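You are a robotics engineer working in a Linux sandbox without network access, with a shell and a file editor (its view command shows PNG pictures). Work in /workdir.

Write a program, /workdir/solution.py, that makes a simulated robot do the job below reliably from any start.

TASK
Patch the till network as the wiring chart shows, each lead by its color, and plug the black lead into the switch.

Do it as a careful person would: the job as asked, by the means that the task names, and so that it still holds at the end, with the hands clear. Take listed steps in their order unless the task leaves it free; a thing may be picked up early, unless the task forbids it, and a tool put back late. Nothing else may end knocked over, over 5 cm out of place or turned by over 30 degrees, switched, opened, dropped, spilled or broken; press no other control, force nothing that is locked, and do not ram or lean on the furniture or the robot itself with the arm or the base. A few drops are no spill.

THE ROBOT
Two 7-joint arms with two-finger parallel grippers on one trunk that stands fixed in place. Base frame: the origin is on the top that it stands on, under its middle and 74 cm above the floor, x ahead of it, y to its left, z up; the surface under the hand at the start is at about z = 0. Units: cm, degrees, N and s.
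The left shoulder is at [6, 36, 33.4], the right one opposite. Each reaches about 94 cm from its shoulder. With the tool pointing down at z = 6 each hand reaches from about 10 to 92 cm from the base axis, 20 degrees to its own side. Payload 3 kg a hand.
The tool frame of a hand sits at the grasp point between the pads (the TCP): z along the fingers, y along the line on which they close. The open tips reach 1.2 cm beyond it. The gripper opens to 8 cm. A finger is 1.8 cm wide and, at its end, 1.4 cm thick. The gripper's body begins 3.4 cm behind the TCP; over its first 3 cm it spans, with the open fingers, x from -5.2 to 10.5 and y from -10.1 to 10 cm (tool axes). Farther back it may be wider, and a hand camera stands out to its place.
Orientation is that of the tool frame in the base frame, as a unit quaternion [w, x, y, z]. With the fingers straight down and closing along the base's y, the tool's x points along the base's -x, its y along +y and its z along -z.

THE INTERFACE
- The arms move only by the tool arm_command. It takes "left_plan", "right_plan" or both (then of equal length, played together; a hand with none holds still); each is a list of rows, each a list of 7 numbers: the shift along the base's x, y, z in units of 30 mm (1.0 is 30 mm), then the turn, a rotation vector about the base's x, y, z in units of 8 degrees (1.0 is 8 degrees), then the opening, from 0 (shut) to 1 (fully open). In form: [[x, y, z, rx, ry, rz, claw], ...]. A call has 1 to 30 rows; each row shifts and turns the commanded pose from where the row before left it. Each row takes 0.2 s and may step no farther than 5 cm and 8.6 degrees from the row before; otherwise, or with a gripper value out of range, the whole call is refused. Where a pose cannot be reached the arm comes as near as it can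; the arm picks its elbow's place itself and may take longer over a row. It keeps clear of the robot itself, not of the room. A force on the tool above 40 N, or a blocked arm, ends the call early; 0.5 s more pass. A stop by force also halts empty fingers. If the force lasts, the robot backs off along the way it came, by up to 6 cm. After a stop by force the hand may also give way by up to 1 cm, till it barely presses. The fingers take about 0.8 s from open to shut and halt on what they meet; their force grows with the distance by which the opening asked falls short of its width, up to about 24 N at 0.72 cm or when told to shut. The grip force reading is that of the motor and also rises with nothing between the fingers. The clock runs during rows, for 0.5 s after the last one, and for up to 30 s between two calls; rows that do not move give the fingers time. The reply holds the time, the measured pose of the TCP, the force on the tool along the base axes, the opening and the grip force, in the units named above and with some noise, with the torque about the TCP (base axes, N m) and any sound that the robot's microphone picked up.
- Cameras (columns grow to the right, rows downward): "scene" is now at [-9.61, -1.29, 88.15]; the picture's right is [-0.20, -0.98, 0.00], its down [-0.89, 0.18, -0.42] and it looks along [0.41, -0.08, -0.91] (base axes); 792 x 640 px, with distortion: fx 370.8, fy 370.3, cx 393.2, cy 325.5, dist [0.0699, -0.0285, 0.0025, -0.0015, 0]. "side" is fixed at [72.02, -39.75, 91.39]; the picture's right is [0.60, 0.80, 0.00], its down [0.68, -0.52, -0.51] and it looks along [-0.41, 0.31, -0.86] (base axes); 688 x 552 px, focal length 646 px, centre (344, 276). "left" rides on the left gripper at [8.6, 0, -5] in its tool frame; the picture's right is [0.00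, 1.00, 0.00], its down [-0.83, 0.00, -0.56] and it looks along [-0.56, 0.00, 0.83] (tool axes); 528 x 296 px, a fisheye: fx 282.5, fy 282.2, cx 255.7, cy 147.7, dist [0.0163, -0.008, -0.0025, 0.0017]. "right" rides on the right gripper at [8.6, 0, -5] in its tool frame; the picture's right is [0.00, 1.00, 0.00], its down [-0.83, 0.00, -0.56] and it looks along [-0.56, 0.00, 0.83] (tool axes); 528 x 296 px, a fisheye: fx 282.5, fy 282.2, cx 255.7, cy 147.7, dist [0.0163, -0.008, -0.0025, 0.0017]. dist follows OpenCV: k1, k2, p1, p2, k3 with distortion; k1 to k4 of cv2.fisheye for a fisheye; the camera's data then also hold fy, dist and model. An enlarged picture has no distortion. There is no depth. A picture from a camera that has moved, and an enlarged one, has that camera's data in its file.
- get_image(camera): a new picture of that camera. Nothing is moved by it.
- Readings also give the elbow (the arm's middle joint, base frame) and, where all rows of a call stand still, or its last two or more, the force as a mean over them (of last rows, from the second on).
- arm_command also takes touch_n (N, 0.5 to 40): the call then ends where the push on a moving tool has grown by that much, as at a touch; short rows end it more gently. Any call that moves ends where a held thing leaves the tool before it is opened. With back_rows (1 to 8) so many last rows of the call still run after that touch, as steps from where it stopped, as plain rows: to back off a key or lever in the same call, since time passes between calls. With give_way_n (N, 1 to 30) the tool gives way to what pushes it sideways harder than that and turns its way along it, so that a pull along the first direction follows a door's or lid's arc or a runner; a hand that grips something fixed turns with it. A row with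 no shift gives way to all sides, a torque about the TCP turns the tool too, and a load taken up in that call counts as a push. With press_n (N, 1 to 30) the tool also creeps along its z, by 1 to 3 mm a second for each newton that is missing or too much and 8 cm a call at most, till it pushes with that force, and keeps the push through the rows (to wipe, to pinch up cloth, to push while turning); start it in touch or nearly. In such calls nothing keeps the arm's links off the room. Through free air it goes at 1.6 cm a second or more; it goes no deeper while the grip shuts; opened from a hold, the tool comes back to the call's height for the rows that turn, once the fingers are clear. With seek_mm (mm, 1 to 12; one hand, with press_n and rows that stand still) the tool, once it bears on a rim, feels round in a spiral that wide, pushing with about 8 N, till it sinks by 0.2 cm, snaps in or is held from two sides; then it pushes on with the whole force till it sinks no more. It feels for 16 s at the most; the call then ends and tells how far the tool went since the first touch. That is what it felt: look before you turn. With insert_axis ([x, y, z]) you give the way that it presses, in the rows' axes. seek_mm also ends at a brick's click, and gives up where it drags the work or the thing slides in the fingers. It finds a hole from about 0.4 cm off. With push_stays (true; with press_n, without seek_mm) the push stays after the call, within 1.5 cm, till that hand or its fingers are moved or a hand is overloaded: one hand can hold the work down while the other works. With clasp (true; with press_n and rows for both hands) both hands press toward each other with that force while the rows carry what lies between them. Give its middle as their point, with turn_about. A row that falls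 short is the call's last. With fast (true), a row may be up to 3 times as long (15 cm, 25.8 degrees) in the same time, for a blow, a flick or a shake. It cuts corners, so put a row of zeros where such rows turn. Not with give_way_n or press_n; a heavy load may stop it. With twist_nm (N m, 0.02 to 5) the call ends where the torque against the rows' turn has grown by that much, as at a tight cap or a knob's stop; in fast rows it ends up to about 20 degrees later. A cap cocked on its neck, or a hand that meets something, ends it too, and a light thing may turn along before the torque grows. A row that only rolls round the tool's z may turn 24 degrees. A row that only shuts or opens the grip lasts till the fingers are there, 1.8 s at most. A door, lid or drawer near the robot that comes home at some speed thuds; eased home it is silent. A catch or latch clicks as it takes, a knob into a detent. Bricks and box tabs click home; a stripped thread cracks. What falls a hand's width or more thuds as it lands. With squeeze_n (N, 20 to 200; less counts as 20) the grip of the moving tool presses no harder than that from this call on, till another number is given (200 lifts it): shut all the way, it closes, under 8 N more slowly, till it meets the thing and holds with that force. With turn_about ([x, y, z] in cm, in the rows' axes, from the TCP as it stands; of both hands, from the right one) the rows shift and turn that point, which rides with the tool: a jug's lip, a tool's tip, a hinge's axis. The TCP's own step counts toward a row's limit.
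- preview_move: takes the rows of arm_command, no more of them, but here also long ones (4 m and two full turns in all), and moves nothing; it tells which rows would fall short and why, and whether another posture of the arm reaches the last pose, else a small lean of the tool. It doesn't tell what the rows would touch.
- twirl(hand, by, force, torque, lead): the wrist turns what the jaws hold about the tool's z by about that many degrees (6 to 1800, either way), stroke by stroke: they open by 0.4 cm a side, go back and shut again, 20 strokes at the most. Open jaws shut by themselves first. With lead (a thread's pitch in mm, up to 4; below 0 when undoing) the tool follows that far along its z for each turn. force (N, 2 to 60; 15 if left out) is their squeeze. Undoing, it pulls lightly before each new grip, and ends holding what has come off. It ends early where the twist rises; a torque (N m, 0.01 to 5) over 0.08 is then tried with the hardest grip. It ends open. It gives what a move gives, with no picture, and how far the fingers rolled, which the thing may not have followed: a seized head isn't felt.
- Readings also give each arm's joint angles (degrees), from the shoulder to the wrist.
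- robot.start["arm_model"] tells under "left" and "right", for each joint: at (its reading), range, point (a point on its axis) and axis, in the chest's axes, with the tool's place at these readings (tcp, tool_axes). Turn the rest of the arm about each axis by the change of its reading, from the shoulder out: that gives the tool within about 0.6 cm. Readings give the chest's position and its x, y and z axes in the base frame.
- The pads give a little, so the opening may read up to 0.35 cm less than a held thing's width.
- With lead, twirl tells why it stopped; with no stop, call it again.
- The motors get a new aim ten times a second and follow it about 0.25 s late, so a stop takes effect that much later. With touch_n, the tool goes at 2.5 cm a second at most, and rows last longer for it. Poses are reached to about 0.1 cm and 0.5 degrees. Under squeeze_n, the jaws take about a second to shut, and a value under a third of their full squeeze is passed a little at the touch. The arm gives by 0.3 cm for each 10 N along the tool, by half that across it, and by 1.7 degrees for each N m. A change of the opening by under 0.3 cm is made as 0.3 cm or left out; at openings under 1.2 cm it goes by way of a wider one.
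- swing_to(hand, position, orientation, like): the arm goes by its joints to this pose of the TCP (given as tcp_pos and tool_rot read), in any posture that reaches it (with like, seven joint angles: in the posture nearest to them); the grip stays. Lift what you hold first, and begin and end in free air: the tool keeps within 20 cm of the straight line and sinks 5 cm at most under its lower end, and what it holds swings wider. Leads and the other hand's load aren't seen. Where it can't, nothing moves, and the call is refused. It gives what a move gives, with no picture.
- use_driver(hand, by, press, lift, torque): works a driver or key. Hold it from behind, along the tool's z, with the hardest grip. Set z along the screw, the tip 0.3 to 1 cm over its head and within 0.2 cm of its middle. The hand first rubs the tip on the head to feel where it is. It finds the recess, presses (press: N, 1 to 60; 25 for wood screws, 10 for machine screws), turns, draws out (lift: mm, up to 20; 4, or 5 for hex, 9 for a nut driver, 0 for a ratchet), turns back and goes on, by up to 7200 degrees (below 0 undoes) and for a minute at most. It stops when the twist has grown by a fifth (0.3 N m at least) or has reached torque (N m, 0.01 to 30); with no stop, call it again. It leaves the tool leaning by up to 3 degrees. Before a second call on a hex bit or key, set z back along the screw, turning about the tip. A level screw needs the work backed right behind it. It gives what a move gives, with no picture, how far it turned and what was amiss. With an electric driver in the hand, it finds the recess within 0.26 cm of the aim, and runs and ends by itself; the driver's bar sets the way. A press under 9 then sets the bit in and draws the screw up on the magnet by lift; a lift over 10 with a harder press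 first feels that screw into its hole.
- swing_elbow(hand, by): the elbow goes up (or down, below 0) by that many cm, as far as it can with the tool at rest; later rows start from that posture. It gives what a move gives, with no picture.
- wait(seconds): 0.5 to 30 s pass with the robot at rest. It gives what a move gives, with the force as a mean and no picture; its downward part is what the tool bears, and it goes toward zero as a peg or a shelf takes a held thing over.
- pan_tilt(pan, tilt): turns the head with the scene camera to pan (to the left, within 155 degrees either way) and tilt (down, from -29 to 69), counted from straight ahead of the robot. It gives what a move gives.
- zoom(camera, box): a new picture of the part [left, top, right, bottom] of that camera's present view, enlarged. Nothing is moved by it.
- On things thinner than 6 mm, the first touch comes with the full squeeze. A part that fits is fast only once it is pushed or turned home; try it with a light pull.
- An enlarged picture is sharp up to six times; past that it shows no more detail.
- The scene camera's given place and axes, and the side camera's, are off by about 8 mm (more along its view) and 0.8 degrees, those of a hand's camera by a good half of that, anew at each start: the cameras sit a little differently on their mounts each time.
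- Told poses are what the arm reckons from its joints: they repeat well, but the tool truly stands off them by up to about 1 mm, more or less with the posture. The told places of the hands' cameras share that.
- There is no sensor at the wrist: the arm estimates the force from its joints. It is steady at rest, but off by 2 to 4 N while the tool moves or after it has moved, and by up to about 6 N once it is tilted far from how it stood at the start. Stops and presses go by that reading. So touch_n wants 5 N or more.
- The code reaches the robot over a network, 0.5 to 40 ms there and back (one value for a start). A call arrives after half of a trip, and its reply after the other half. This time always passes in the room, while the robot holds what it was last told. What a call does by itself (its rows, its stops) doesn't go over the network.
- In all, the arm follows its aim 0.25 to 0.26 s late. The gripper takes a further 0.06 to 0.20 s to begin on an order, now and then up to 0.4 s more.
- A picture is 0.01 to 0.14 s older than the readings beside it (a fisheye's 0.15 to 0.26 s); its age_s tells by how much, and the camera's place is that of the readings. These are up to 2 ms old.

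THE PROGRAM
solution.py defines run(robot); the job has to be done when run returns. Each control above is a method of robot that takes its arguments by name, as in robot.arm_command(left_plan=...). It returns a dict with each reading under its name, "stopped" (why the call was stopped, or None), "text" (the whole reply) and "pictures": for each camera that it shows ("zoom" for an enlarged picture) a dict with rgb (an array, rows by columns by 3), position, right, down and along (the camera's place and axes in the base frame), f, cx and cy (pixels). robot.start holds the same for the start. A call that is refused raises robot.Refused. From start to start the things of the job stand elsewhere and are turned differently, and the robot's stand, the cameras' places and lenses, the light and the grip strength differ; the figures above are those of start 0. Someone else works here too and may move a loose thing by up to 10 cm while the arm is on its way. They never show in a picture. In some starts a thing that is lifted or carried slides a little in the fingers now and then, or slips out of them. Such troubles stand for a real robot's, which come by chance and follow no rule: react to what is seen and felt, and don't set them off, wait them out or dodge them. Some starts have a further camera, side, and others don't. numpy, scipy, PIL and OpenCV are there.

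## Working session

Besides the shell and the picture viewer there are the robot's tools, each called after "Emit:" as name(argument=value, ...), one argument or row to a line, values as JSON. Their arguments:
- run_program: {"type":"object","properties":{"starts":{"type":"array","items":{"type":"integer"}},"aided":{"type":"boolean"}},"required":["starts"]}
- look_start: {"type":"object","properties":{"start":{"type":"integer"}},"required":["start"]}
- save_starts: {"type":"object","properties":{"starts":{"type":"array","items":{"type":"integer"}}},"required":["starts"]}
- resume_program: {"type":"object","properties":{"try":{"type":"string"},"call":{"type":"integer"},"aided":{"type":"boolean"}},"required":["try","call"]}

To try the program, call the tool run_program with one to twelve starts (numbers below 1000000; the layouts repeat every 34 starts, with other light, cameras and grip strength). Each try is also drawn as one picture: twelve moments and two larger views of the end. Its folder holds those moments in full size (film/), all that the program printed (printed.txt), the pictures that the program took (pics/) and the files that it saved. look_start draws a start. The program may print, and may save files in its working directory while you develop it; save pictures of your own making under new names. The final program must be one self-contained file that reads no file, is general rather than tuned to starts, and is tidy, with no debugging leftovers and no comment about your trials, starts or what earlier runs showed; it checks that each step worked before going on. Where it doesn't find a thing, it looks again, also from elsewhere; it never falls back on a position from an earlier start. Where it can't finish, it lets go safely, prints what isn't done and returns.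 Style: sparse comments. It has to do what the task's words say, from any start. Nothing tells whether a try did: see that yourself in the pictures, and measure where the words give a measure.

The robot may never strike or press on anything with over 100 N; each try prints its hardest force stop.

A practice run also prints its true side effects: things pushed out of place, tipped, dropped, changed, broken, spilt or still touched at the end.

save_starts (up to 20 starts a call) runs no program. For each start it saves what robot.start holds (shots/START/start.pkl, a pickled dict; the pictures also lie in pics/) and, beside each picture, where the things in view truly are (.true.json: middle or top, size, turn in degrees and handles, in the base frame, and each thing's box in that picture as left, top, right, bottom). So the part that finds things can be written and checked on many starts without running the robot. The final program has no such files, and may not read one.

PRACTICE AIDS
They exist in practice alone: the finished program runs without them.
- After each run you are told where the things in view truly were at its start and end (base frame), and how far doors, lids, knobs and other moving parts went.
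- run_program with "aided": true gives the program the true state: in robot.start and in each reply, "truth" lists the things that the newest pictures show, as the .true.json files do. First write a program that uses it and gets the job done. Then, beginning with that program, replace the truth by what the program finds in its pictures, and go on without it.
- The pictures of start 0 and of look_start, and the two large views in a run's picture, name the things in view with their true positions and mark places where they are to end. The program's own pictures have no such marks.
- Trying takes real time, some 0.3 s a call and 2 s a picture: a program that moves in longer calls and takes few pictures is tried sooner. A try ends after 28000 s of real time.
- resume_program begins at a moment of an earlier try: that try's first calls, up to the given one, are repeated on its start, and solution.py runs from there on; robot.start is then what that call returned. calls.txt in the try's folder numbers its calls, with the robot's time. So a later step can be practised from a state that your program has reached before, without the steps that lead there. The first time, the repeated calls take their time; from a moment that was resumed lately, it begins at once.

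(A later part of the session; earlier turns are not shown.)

```bash
cd /workdir && wc -l src/*.py solution.py && cat mk.sh && cat src/p1_base.py
```

```text
    46 src/dbg.py
   272 src/p1_base.py
   286 src/p2_leads.py
   228 src/p3_arm.py
   181 src/p4_setup.py
   211 src/p5_plan.py
   400 src/p6_act.py
    21 src/st.py
     9 src/x1.py
    32 src/x2.py
    43 src/x3.py
    38 src/x4.py
    42 src/x5.py
  1624 solution.py
  3433 total
#!/bin/bash
cd /workdir/src; cat p1_base.py p2_leads.py p3_arm.py p4_setup.py p5_plan.py p6_act.py "$@" dbg.py > /workdir/solution.py
"""Patches the till network as its wiring chart shows, then plugs the black lead into the switch.

Poses are [x, y, z, yaw, pitch, roll] in cm and degrees. Unless named otherwise they are in the
board's frame: origin on the bench under the TILL port, x into the boxes, y to the left, z up.
A plug's frame sits where its nose leaves its body, x along the nose. A hand's frame sits at the
TCP, x away from its camera, z up its fingers.
"""
from collections import Counter
from dataclasses import dataclass, replace
from itertools import product

import cv2
import numpy as np
from numpy.linalg import inv, norm
from scipy import ndimage as ndi
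from scipy.optimize import least_squares
from scipy.spatial import cKDTree
from scipy.spatial.transform import Rotation

PATCH_COLOURS = ('yellow', 'green', 'red')
COLOURS = PATCH_COLOURS + ('black',)
PORT_NAMES = ('TILL', 'PRINTER', 'CAMERA', 'SPARE', 'PORT 1', 'PORT 2', 'PORT 3', 'PORT 4', 'POWER')
PORTS = np.array([[0.0, -y, 3.4] for y in (0, 4.4, 8.8, 13.2, 24.4, 28.6, 32.8, 37.0, 42.8)])
OUTLETS, SWITCH, POWER = range(0, 4), range(4, 9), 8
BOX_TOP, BOX_DEPTH, SWITCH_WIDTH, SWITCH_MIDDLE = 6.0, 8.9, 23.9, -33.65
CHART_FOOT, CHART_SLOPE = 12.6, 55.0

# Solid things as x range, y range and height: the board, the outlets, the switch, the supply, the chart.
SOLIDS = [(-0.1, 11, -58, 5.8, 1.2), (0, 8.9, -16.2, 2.8, 6), (0, 8.9, -45.6, -21.7, 6),
          (1.3, 9.6, -55.1, -50.2, 5), (12, 35, -70, 25, 27)]
SUPPLY_EXIT, BLACK_LENGTH, PATCH_LENGTH = np.array([0.9, -52.5, 2.5]), 36.0, 49.5
BODY, TAIL, PATCH_NOSE, BLACK_NOSE = 2.48, -3.73, 1.3, 1.0
GRIP_X, CARRY_Z, TURN_Z, CARRY_PITCH, SNAG = -1.6, 6.5, 18.0, 12.0, 15.0

# Hand camera zooms in degrees: to the right of its axis, below it, and the width.
WIDE, NEAR, DOWN, CLOSE = (0, 0, 81), (0, 0, 59), (0, -12, 61), (0, 0, 41)
PARK_REACH, PARK_AZIMUTH, PARK_Z, TRAVEL_Z = 40.0, 42.0, 38.0, 33.0
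GLARE = 0.1
FLIP = np.diag([-1.0, 1.0, -1.0])


class Trouble(Exception):
    """A step did not work."""


# ---------------------------------------------------------------- geometry

def wrap(angle):
    return (angle + 180.0) % 360.0 - 180.0


def heading(angle):
    angle = np.radians(angle)
    return np.stack([np.cos(angle), np.sin(angle)], -1)


def bearing(v):
    return np.degrees(np.arctan2(v[..., 1], v[..., 0]))


def pose(x=0.0, y=0.0, z=0.0, yaw=0.0, pitch=0.0, roll=0.0):
    return np.stack(np.broadcast_arrays(x, y, z, yaw, pitch, roll), -1).astype(float)


def frame(v):
    """The 4x4 matrix of a pose, or of each in an array of poses."""
    T = np.zeros(v.shape[:-1] + (4, 4))
    angles = (v[..., 3:] * [1, -1, 1]).reshape(-1, 3)
    T[..., :3, :3] = Rotation.from_euler('ZYX', angles, degrees=True).as_matrix().reshape(T[..., :3, :3].shape)
    T[..., :3, 3], T[..., 3, 3] = v[..., :3], 1.0
    return T


def coords(T, near_yaw=0.0):
    yaw, dip, roll = Rotation.from_matrix(T[:3, :3]).as_euler('ZYX', degrees=True)
    return np.r_[T[:3, 3], near_yaw + wrap(yaw - near_yaw), -dip, roll]


def apply(T, points):
    shift = T[..., None, :3, 3] if T.ndim > 2 else T[:3, 3]
    return np.asarray(points) @ np.swapaxes(T[..., :3, :3], -1, -2) + shift


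def backed(v, distance):
    """The hand's pose drawn back along its fingers."""
    return np.concatenate([v[..., :3] + distance * frame(v)[..., :3, 2], v[..., 3:]], -1)


def grid(xs, ys, zs):
    return np.stack(np.meshgrid(xs, ys, zs, indexing='ij'), -1).astype(float)


def combinations(*options):
    return [axis.ravel() for axis in np.meshgrid(*options, indexing='ij')]


def block(xs, ys, zs):
    return grid(xs, ys, zs).reshape(-1, 3)


def sub_peak(values):
    i = int(np.clip(np.argmax(values), 1, len(values) - 2))
    bend = values[i - 1] - 2 * values[i] + values[i + 1]
    return i + (np.clip(0.5 * (values[i - 1] - values[i + 1]) / bend, -1, 1) if bend < 0 else 0)


# ---------------------------------------------------------------- pictures

@dataclass
class View:
    rgb: np.ndarray
    f: float
    centre: np.ndarray
    T: np.ndarray

    @classmethod
    def of(cls, picture):
        T = np.eye(4)
        u, _, v = np.linalg.svd(np.array([picture['right'], picture['down'], picture['along']], float).T)
        T[:3, :3], T[:3, 3] = u @ v, picture['position']
        return cls(picture['rgb'], picture['f'], np.array([picture['cx'], picture['cy']]), T)

    def placed(self, T):
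        return View(self.rgb, self.f, self.centre, T)

    def above_fingers(self):
        """The part of a hand's picture that the fingers do not reach into."""
        return View(self.rgb[:int(self.centre[1] + 0.3 * self.f)], self.f, self.centre, self.T)

    def project(self, points):
        local = (points - self.T[:3, 3]) @ self.T[:3, :3]
        return self.f * local[..., :2] / np.maximum(local[..., 2:], 1e-3) + self.centre

    def behind(self, point, z):
        """Where the line of sight through the point comes down to that height."""
        ray = point - self.T[:3, 3]
        return point[:2] + ray[:2] * (z - point[2]) / ray[2]

    def scale(self, point):
        """Pixels per cm at that point."""
        return self.f / ((point - self.T[:3, 3]) @ self.T[:3, 2])

    def shows(self, pixels, margin=2):
        return np.all((pixels > margin) & (pixels < np.array(self.rgb.shape[1::-1]) - 1 - margin), -1)

    def sample(self, points):
        """The picture at a 2-D grid of points, and where it has them in view."""
        pixels = np.clip(self.project(points), -9, 9999).astype(np.float32)
        image = cv2.remap(self.rgb, pixels[..., 0], pixels[..., 1], cv2.INTER_LINEAR,
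                          borderMode=cv2.BORDER_REPLICATE)
        return image, self.shows(pixels)


def tint(rgb, colour):
    """Positive where the picture has that colour."""
    smooth = cv2.GaussianBlur(rgb.astype(np.float32), (0, 0), 0.8)
    log = np.log(smooth + 8)
    warm, gold = log[..., 0] - log[..., 1], log[..., 1] - log[..., 2]
    if colour == 'red':
        return np.minimum(warm - 0.42, warm - gold - 0.25)
    if colour == 'green':
        return 2 * np.minimum(-warm - 0.15, gold + 0.02)
    if colour == 'yellow':
        return np.minimum(gold - 1.5 * warm - 0.33, 2 * (warm + 0.1))
    if colour == 'blue':
        return np.minimum(-warm - gold - 0.3, -gold - 0.1)
    wood = (warm + gold > 0.22) & (warm + gold < 0.9)
    level, hue = np.median([log[..., 0][wood], (warm + gold)[wood]], 1) if wood.any() else (5.0, 0.45)
    darkness = level - log.max(-1)
    return np.minimum(darkness - 0.4, hue * (0.62 + 0.2 * np.clip(darkness, 0, 1)) - np.abs(warm) - np.abs(gold))


def blobs(mask):
    """The mask's connected parts as arrays of (row, column), largest first."""
    labels, _ = ndi.label(mask, np.ones((3, 3)))
    parts = [np.argwhere(labels[box] == n + 1) + [box[0].start, box[1].start]
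             for n, box in enumerate(ndi.find_objects(labels))]
    return sorted(parts, key=len, reverse=True)


def find_board(view, around, reach, cell):
    """The board's pose in the view's frame, from the outline of the blue switch's top."""
    steps = np.arange(-reach, reach, cell)
    points = grid(around[0] + steps, around[1] + steps, [BOX_TOP])[:, :, 0]
    image, seen = view.sample(points)
    gap = np.ones((int(1.2 / cell) | 1,) * 2, np.uint8)
    mask = cv2.morphologyEx(((tint(image, 'blue') > 0) & seen).astype(np.uint8), cv2.MORPH_CLOSE, gap)
    found = []
    for part in blobs(cv2.morphologyEx(mask, cv2.MORPH_OPEN, gap))[:6]:
        xy = points[part[:, 0], part[:, 1], :2]
        middle, size, angle = cv2.minAreaRect(xy.astype(np.float32))
        if not (21 < max(size) < 29 and 7.5 < min(size) < 15 and len(xy) * cell ** 2 > 0.7 * np.prod(size)):
            continue
        yaw = angle + (90 if size[0] > size[1] else 0)
        if heading(yaw) @ (middle - view.T[:2, 3]) < 0:
            yaw += 180
        ahead, left = heading(yaw), heading(yaw + 90)
        # The front and end faces are blue too, so only the back strip of the top is measured.
        back = np.percentile(xy @ ahead, 99) + 0.1
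        ends = np.percentile((xy @ left)[xy @ ahead > back - 1.5], [1, 99])
        camera = view.T[:2, 3] @ left
        side = (ends.mean() if ends[0] < camera < ends[1] else
                ends[0] + SWITCH_WIDTH / 2 - 0.2 if camera > ends[1] else ends[1] - SWITCH_WIDTH / 2 + 0.2)
        origin = (back - BOX_DEPTH) * ahead + (side - SWITCH_MIDDLE) * left
        found.append((norm(middle - view.T[:2, 3]), pose(*origin, 0, wrap(yaw))))
    return min(found, key=lambda item: item[0])[1] if found else None


def find_port(view, place, search, is_round):
    """Where the port's dark opening shows on the face, within `search` cm of `place`."""
    cell, run = 0.02, (9 if is_round else 35)
    half_w, half_h = (16, 16) if is_round else (32, 23)
    slack = 5 if search > 1 else 3
    edge_room = slack + 4
    spare = int(search / cell) + edge_room
    ys, zs = (-cell * np.arange(-n - spare, n + spare + 1) for n in (half_w, half_h))
    image, _ = view.sample(place + grid([0], ys, zs)[0].transpose(1, 0, 2))
    grey = np.log(image.mean(2) + 10)
    across = ndi.uniform_filter1d(ndi.gaussian_filter(grey, 1.5, order=(0, 1)), run, 0)
    down = ndi.uniform_filter1d(ndi.gaussian_filter(grey, 1.5, order=(1, 0)), run, 1)
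    sides = [np.roll(ndi.maximum_filter1d(sign * edge, 2 * slack + 1, axis), -sign * half, axis)
             for edge, axis, half in ((across, 1, half_w), (down, 0, half_h)) for sign in (-1, 1)]
    top, left = half_h + edge_room, half_w + edge_room
    score = ndi.gaussian_filter(np.min(sides, 0), 1.5)[top:-top, left:-left]
    if score.max() < 0.02:
        return None
    i, j = np.add(np.unravel_index(score.argmax(), score.shape), (top, left))

    def middle(line, at, half):
        starts = {sign: at + sign * half - edge_room for sign in (-1, 1)}
        return np.mean([n + sub_peak(sign * line[n:n + 2 * edge_room + 1]) for sign, n in starts.items()])

    found = place + [0, ys[0] - cell * middle(across[i], j, half_w), zs[0] - cell * middle(down[:, j], i, half_h)]
    return found if view.shows(view.project(found), 0.7 * view.scale(found)) else None


def read_chart(view):
    """Follows each coloured line of the chart's drawing to the two squares that it joins."""
    cell = 0.08
    up, across = np.arange(36, 8, -cell), np.arange(25, -65, -cell)
    run, rise = heading(CHART_SLOPE)
    points = np.stack(np.broadcast_arrays(CHART_FOOT + run * up[:, None], across, rise * up[:, None]), -1)
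    image, seen = view.sample(points)
    panels = [p for p in blobs((tint(image, 'blue') > 0) & seen)[:4] if 12 < np.ptp(p[:, 1]) * cell < 20]
    if not panels:
        return None
    panel = panels[0]
    top, bottom, width = panel[:, 0].min(), panel[:, 0].max(), np.ptp(panel[:, 1])
    first, last = max(int(panel[:, 1].min() - 1.15 * width), 0), panel[:, 1].max()
    drawing = image[top:int(bottom + 0.4 * width), first:last]
    tips = {}
    for colour in PATCH_COLOURS:
        line = [p for p in blobs(tint(drawing, colour) > 0) if len(p) > 60]
        if not line:
            return None
        line = np.concatenate(line)
        outlet_side = line[:, 1] < panel[:, 1].min() - first
        if outlet_side.all() or not outlet_side.any():
            return None
        tips[colour] = [p[p[:, 0] <= p[:, 0].min() + 3].mean(0) for p in (line[outlet_side], line[~outlet_side])]
    rows, columns = np.concatenate(list(tips.values())).T
    every = np.arange(drawing.shape[1])
    level = np.polyval(np.polyfit(columns, rows, 1), every) - 0.022 * width
    profile = ndi.map_coordinates(drawing[..., 2].astype(float), [level, every], order=1)
    dark = profile < 0.7 * np.median(image[panel[:, 0], panel[:, 1], 2])
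    squares = np.array(sorted(p[:, 1].mean() for p in blobs(dark[None]) if len(p) > 0.05 * width))
    if len(squares) != len(PORTS):
        return None
    wiring = {colour: [int(np.abs(squares - tip[1]).argmin()) for tip in ends] for colour, ends in tips.items()}
    used = sum(wiring.values(), [])
    fits = np.abs(squares[used] - columns).max() < 0.04 * width and len(set(used) - {POWER}) == len(used)
    return wiring if fits and all(a in OUTLETS and b in SWITCH for a, b in wiring.values()) else None
```

```bash
cd /workdir && cat src/p2_leads.py
```

```text
# ---------------------------------------------------------------- plugs and leads

def plug_hulls():
    """A plug's rounded body and its tapered sleeve, as points on two convex hulls."""
    rounding, corner = 0.14, block([0, 1], [0, 1], [0, 1])[1:]
    corner = np.array([BODY / 2, 0.743, 0.71]) - rounding + rounding * corner / norm(corner, axis=1, keepdims=True)
    body = (block([-1, 1], [-1, 1], [-1, 1])[:, None] * corner).reshape(-1, 3) - [BODY / 2, 0, 0]
    ring = heading(np.arange(0, 360, 15))
    return body, np.concatenate([np.c_[np.full(len(ring), x), r * ring] for x, r in ((-BODY, 0.54), (TAIL, 0.32))])


PLUG_HULLS = plug_hulls()


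def outline(view, v):
    """Points of the plug, in its own frame, that lie on its silhouette, and their normals in the picture."""
    hulls, rims = [], []
    for part in PLUG_HULLS:
        pixels = view.project(apply(frame(v), part)).astype(np.float32)
        order = cv2.convexHull(pixels, returnPoints=False).ravel()
        ring = part[np.r_[order, order[0]]]
        along = np.r_[0, np.cumsum(norm(np.diff(ring, axis=0), axis=1))]
        rims.append(np.stack([np.interp(np.arange(0, along[-1], 0.1), along, axis) for axis in ring.T], 1))
        hulls.append(pixels[order])
    points, normals = [], []
    for rim, other in zip(rims, hulls[::-1]):
        pixels = view.project(apply(frame(v), rim))
        free = np.array([cv2.pointPolygonTest(other, tuple(map(float, pixel)), False) < 0 for pixel in pixels])
        free &= rim[:, 0] > TAIL + 0.1
        points.append(rim[free])
        normals.append(heading(bearing(np.roll(pixels, -1, 0) - np.roll(pixels, 1, 0)) - 90)[free])
    return np.concatenate(points), np.concatenate(normals)


def softened(error):
    return np.sign(error) * np.sqrt(np.log1p(error ** 2))


def fit_plug(view, colour, prior, spread, shifts=((0, 0, 0, 0, 0, 0),), sides=True):
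    """Fits the plug's silhouette to its colour. Gives its pose and the share of outline that matches."""
    mask = (tint(view.rgb, colour) > (0 if colour == 'black' else -GLARE)).astype(np.uint8)
    inside, outside = (cv2.distanceTransform(m, cv2.DIST_L2, cv2.DIST_MASK_PRECISE) for m in (mask, 1 - mask))
    field = cv2.GaussianBlur(np.clip(outside - inside, -300, 300), (0, 0), 1.0) / view.scale(prior[:3])

    def rim(v):
        points = outline(view, v)[0]
        return points[sides | (np.abs(points[:, 1]) < 0.56)]

    def gaps(v, points):
        pixels = view.project(apply(frame(v), points))
        return ndi.map_coordinates(field, pixels.T[::-1], order=1, mode='constant', cval=1.0)

    def cost(v, points, soft):
        return np.r_[softened(gaps(v, points) / soft), (v - prior) / spread]

    best = None
    for shift in shifts:
        v = prior + shift
        for soft in (0.25, 0.08, 0.04):
            v = least_squares(cost, v, x_scale=[1, 1, 1, 30, 30, 30], args=(rim(v), soft), max_nfev=25).x
        match = np.mean(np.abs(gaps(v, rim(v))) < 0.06)
        if best is None or match > best[1] + 0.03:
            best = v, match
        if match > 0.85:
            break
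    return sharpen_fit(view, best[0], prior, spread), best[1]


def sharpen_fit(view, v, prior, spread):
    """Moves the outline to where the picture is half way from the colour inside it to that outside."""
    image, scale = cv2.GaussianBlur(view.rgb.astype(np.float32), (0, 0), 0.7), view.scale(v[:3])

    def cost(v, points, edges, normals, weights):
        gaps = np.sum((view.project(apply(frame(v), points)) - edges) * normals, 1) / scale
        return np.r_[weights * softened(gaps / 0.025), (v - prior) / spread]

    for reach in (0.16, 0.12, 0.09):
        points, normals = outline(view, v)
        pixels, offsets = view.project(apply(frame(v), points)), np.linspace(-1, 1, 21) * max(reach * scale, 4)
        cuts = (pixels[:, None] + offsets[:, None] * normals[:, None]).astype(np.float32)
        cuts = cv2.remap(image, cuts[..., 0], cuts[..., 1], cv2.INTER_LINEAR, borderMode=cv2.BORDER_REPLICATE)
        outer = cuts[:, -3:].mean(1)
        contrast = cuts[:, :3].mean(1) - outer
        share = np.einsum('nkc,nc->nk', cuts - outer[:, None], contrast) / (np.sum(contrast ** 2, 1)[:, None] + 1)
        edges = pixels + normals * (2 * np.clip(share, 0, 1).mean(1, keepdims=True) - 1) * offsets[-1]
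        weights = np.clip(norm(contrast, axis=1) / 20 - 1, 0, 1)
        v = least_squares(cost, v, x_scale=[1, 1, 1, 30, 30, 30], args=(points, edges, normals, weights), max_nfev=25).x
    return v


def fit_held(view, colour, guess):
    """Fits the plug between the fingers, in the hand's frame."""
    shifts = [pose(), pose(-0.5), pose(0.5), pose(pitch=15), pose(pitch=-15), pose(z=-0.5), pose(1.0), pose(-1.0)]
    held, match = fit_plug(view, colour, guess * [1, 0, 1, 0, 1, 1], [0.3, 0.1, 0.2, 1.5, 6, 5], shifts, colour != 'black')
    # The picture tells distance poorly, so only a large slide along the plug is believed.
    ray = held[:3] - view.T[:3, 3]
    held[:3] -= ray / ray[0] * np.clip(held[0] - guess[0], -0.25, 0.55)
    return sharpen_fit(view, held, held, [0.002, 0.1, 0.2, 1.0, 2, 2]), match


def on_its_side(view, v):
    """Whether a patch plug has the ribs and the narrow nose of its side face on top."""
    def strip(xs, ys, z):
        return np.log(view.sample(apply(frame(v), grid(xs, ys, [z])[:, :, 0]))[0] + 10.0)

    xs = np.arange(-2.05, -0.45, 0.02)
    shade = strip(xs, np.arange(-0.4, 0.41, 0.03), 0.71).mean((1, 2))
    ripple = shade - ndi.gaussian_filter1d(shade, 5, mode='nearest')
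    ribs = np.abs(np.exp(2j * np.pi * xs / np.arange(0.25, 0.36, 0.02)[:, None]) @ ripple).max() / len(xs)
    nose = strip(np.arange(0.6, 1.05, 0.03), np.arange(-0.9, 0.91, 0.02), 0.47).mean(0)
    edges = ndi.maximum_filter1d(norm(ndi.gaussian_filter1d(nose, 1.2, axis=0, order=1), axis=1), 3) + 0.002
    middles = np.arange(40, 51)
    narrow, wide = (np.max(edges[middles - half] * edges[middles + half]) for half in (21, 29))
    return abs(v[5]) < 15 and 1000 * ribs + np.log(narrow / wide) > 4


@dataclass
class Plug:
    colour: str
    pose: np.ndarray
    cable: np.ndarray
    hidden: int = 0


def cable_steps(colour):
    return int(2 * (BLACK_LENGTH + TAIL if colour == 'black' else PATCH_LENGTH + 2 * TAIL))


def hidden_end(colour, cable):
    """Where the plug would lie if the cable, as far as it was traced, ran straight on."""
    yaw, hidden = bearing(cable[-1] - cable[-6]), max(1, cable_steps(colour) - len(cable))
    rest = cable[-1] + 0.5 * np.arange(hidden, 0, -1)[:, None] * heading(yaw)
    return Plug(colour, pose(*(rest[0] - TAIL * heading(yaw)), 0.7, yaw), np.r_[rest, cable[::-1]], hidden)


def joined(plug, trace):
    """The plug with its cable bridged, where that was lost, to the trace from the lead's other end."""
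    near = plug.cable[:max(len(plug.cable) - 3, 1)]
    far = trace[:max(min(len(trace) - 3, cable_steps(plug.colour) - len(near) - 10), 0)]
    gap = round(2 * norm(far[-1] - near[-1])) if len(far) else np.inf
    if len(near) + gap + len(far) > cable_steps(plug.colour) + 10:
        return plug
    return replace(plug, cable=np.r_[near, np.linspace(near[-1], far[-1], gap + 1)[1:-1], far[::-1]])


def lie(port):
    """Which way a lead runs along the board towards that port."""
    return 90 if port in OUTLETS or port == POWER else -90


def wound(plug, port):
    """The plug with its yaw so counted that turning it to 0, into the port, leaves no loop in the cable."""
    line = plug.cable[:-8:3] if len(plug.cable) > 60 else plug.cable[:1]
    yaws = np.unwrap(np.r_[plug.pose[3], bearing(-np.diff(line, axis=0))], period=360)
    return replace(plug, pose=plug.pose + pose(yaw=lie(port) + wrap(yaws[-1] - lie(port)) - yaws[-1]))


class Bench:
    """The leads that one picture shows, seen from straight above."""

    def __init__(self, view, xs, ys, cell, plugged):
        self.cell, self.corner = cell, np.array([xs[0], ys[0]])
        points = grid(np.arange(*xs, cell), np.arange(*ys, cell), [0.6])[:, :, 0]
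        pixels = view.project(points)
        seen = view.shows(pixels) & ~((points[..., 0] > 0.2) & (np.abs(points[..., 1] + 26.1) < 32.5))
        tints = {colour: ndi.map_coordinates(tint(view.rgb, colour), np.moveaxis(pixels, -1, 0)[::-1], order=1)
                 for colour in COLOURS}
        masks = {colour: (tinted > 0) & seen for colour, tinted in tints.items()}
        # The blurred edge between green and wood looks yellow, and the shade beside a lead black.
        masks['yellow'] &= ~ndi.maximum_filter(masks['green'], 3)
        masks['black'] &= ~ndi.maximum_filter(np.any([masks[c] for c in PATCH_COLOURS], 0), int(0.7 / cell) | 1)
        masks['black'] &= norm(points[..., :2] - SUPPLY_EXIT[:2], axis=-1) < BLACK_LENGTH
        self.masks = {colour: mask.astype(np.float32) for colour, mask in masks.items()}
        self.cord = ((tints['black'] > -0.1) & seen).astype(np.float32)
        self.shown = view.shows(pixels).astype(np.float32)
        self.plugs = {colour: self.find_plugs(colour) for colour in COLOURS}
        masks['black'] &= (points[..., 0] < -1.8) | (points[..., 1] < -47)
        marks, nose = [], block(np.arange(0, 1.2, cell), np.arange(-0.5, 0.55, cell), [0])
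        for n, colour in enumerate(COLOURS):
            mask = ndi.binary_opening(masks[colour], np.ones((2, 2)))
            tall = ndi.uniform_filter(self.masks[colour], int(1.1 / cell) | 1) > 0.85
            tall = ndi.maximum_filter(tall, int(1.4 / cell) | 1) | ((points[..., 0] > -9) & (colour in plugged))
            marks.append(np.c_[points[mask][:, :2], tall[mask], np.full(mask.sum(), n)])
            marks += [np.c_[apply(frame(plug.pose), nose)[:, :2], np.tile([1, n], (len(nose), 1))] for plug in self.plugs[colour]]
        self.marks = np.concatenate(marks)

    def at(self, image, xy, order=0):
        return ndi.map_coordinates(image, np.moveaxis((xy - self.corner) / self.cell, -1, 0), order=order)

    def find_plugs(self, colour):
        """The plugs of that colour, best first."""
        own = self.masks[colour]
        # Where another lead lies on top, it is taken as half likely to hide this one.
        mask = np.maximum(own, 0.5 * np.max([self.masks[c] for c in PATCH_COLOURS], 0))
        dense = ndi.uniform_filter(mask, int(1.5 / self.cell) | 1) > 0.62
        dense &= ndi.uniform_filter(own, int(1.5 / self.cell) | 1) > 0.3
        stride = max(1, round(0.15 / self.cell))
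        middles = np.argwhere(dense[::stride, ::stride]) * stride * self.cell + self.corner
        if not len(middles):
            return []
        middles = middles[::1 + len(middles) // 3000]
        half = BODY / 2
        regions = [(0.7, block(np.linspace(0.2 - half, half - 0.2, 6), [-0.55, -0.2, 0.2, 0.55], [0])),
                   (0.3, block(-half - np.linspace(0.3, 1.8, 6), [0], [0])),
                   (-0.35, block(half + np.linspace(0.45, 1.2, 3), [-0.4, 0, 0.4], [0])),
                   (-0.35, block(np.linspace(-half, half, 5), [-1.3, 1.3], [0])),
                   (-0.3, block(-half - np.linspace(0.6, 1.4, 3), [-0.85, 0.85], [0]))]
        yaws = np.arange(-180, 180, 5.0)
        score = sum(weight * self.at(mask if weight > 0 else own,
                                     middles[:, None, None] + apply(frame(pose(yaw=yaws)), region)[..., :2]).mean(2)
                    for weight, region in regions)
        found = []
        while score.max() > 0.66 and len(found) < 6:
            i = score.max(1).argmax()
            near = norm(middles - middles[i], axis=1) < 2.2
            rows, columns = np.nonzero((score > score.max() - 0.03) & near[:, None])
            yaw = bearing(heading(yaws[columns]).mean(0))
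            front = middles[rows].mean(0) + half * heading(yaw)
            cable = self.trace(colour, front + TAIL * heading(yaw), yaw + 180)
            if len(cable) > 3 or not self.at(self.shown, front[None] + (TAIL - 2.5) * heading(yaw))[0]:
                found.append((score.max() + 0.01 * min(len(cable), 40), Plug(colour, pose(*front, 0.7, yaw), cable)))
            score[near] = 0
        return [plug for _, plug in sorted(found, key=lambda item: -item[0])]

    def trace(self, colour, start, yaw):
        """Follows a cable in steps of 0.5 cm, across short gaps."""
        soft = ndi.gaussian_filter(self.cord if colour == 'black' else self.masks[colour], 0.22 / self.cell)
        turns, points, gap = np.arange(-24.0, 25, 3), [start], 0
        while len(points) < cable_steps(colour) and gap < 8:
            ahead = points[-1] + heading(yaw + turns)[:, None] * np.array([0.6, 1.1, 1.6])[:, None]
            score = self.at(soft, ahead, 1).mean(1) - 0.001 * np.abs(turns)
            gap = gap + 1 if score.max() < 0.2 else 0
            yaw += 0 if gap else turns[score.argmax()]
            points.append(points[-1] + 0.5 * heading(yaw))
        return np.array(points[:len(points) - gap])

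    def centred(self, colour, cable):
        """A cable's line from another picture, moved onto the cable in this one."""
        across = heading(bearing(np.gradient(cable, axis=0)) + 90)
        offsets = np.arange(-1.5, 1.55, 0.05)
        cuts = self.at(self.masks[colour], cable[:, None] + across[:, None] * offsets[:, None])
        width = cuts.sum(1) * 0.05
        good = np.flatnonzero((width > 0.2) & (width < 0.9))
        if len(good) < 6:
            return None
        shift = np.interp(np.arange(len(cable)), good, (cuts @ offsets)[good] / cuts.sum(1)[good])
        return cable + across * shift[:, None]


def without(marks, plug):
    """The marks (x, y, tall, colour) of all but this plug and its cable."""
    local = apply(inv(frame(plug.pose * [1, 1, 0, 1, 0, 0])), marks[:, :3] * [1, 1, 0])
    body = (np.abs(local[:, 0] + 1.3) < 3.3) & (np.abs(local[:, 1]) < 1.6)
    cable = cKDTree(plug.cable).query(marks[:, :2], distance_upper_bound=0.9)[0] < 0.9
    colours = np.array(COLOURS)[marks[:, 3].astype(int)]
    return marks[~((body | cable) & (colours == plug.colour) | body & (colours == 'black'))]


def covered(marks, hands, half_width, half_length=1.0):
    """How many marks lie under or between the fingers, for each pose."""
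    counts = np.zeros(len(hands), int)
    if len(marks):
        near = cKDTree(marks[:, :2]).query_ball_point(hands[:, :2], np.hypot(half_length, half_width))
        for n, hand in enumerate(hands):
            along, across = np.abs(heading(hand[3] + np.array([0, 90])) @ (marks[near[n], :2] - hand[:2]).T)
            counts[n] = np.sum((along < half_length) & (across < half_width))
    return counts


def crowding(counts):
    """The cost of so many marks under the fingers."""
    return np.where(counts < 3, 0, 14 + np.minimum(counts / 3, 16))


def finger_points(opening):
    pads = block([-0.9, 0.9], [opening / 2, opening / 2 + 1.4], [-1.2, 0.8])
    shanks = np.concatenate([block([-1, 1], [opening / 2 + 1.4 + 0.42 * (z - 0.8)], [z]) for z in (1.5, 2.2, 2.9)])
    return np.concatenate([np.r_[pads, shanks] * [1, side, 1] for side in (-1, 1)])


HAND_POINTS = np.concatenate([
    block([-2.4, 2.4], np.linspace(-10.1, 10.1, 31), [3.4]), block([-1.2, 0, 1.2], [-10.1, 10.1], [3.4]),
    block([-3.2, 3.2], np.linspace(-10.3, 10.3, 11), [5.0]), block([3.4, 4.4, 5.4], [-1.6, 0, 1.6], [4.4]),
    block([-7.4, -9.2, -11.0], [-2.2, 2.2], [3.4])])
```

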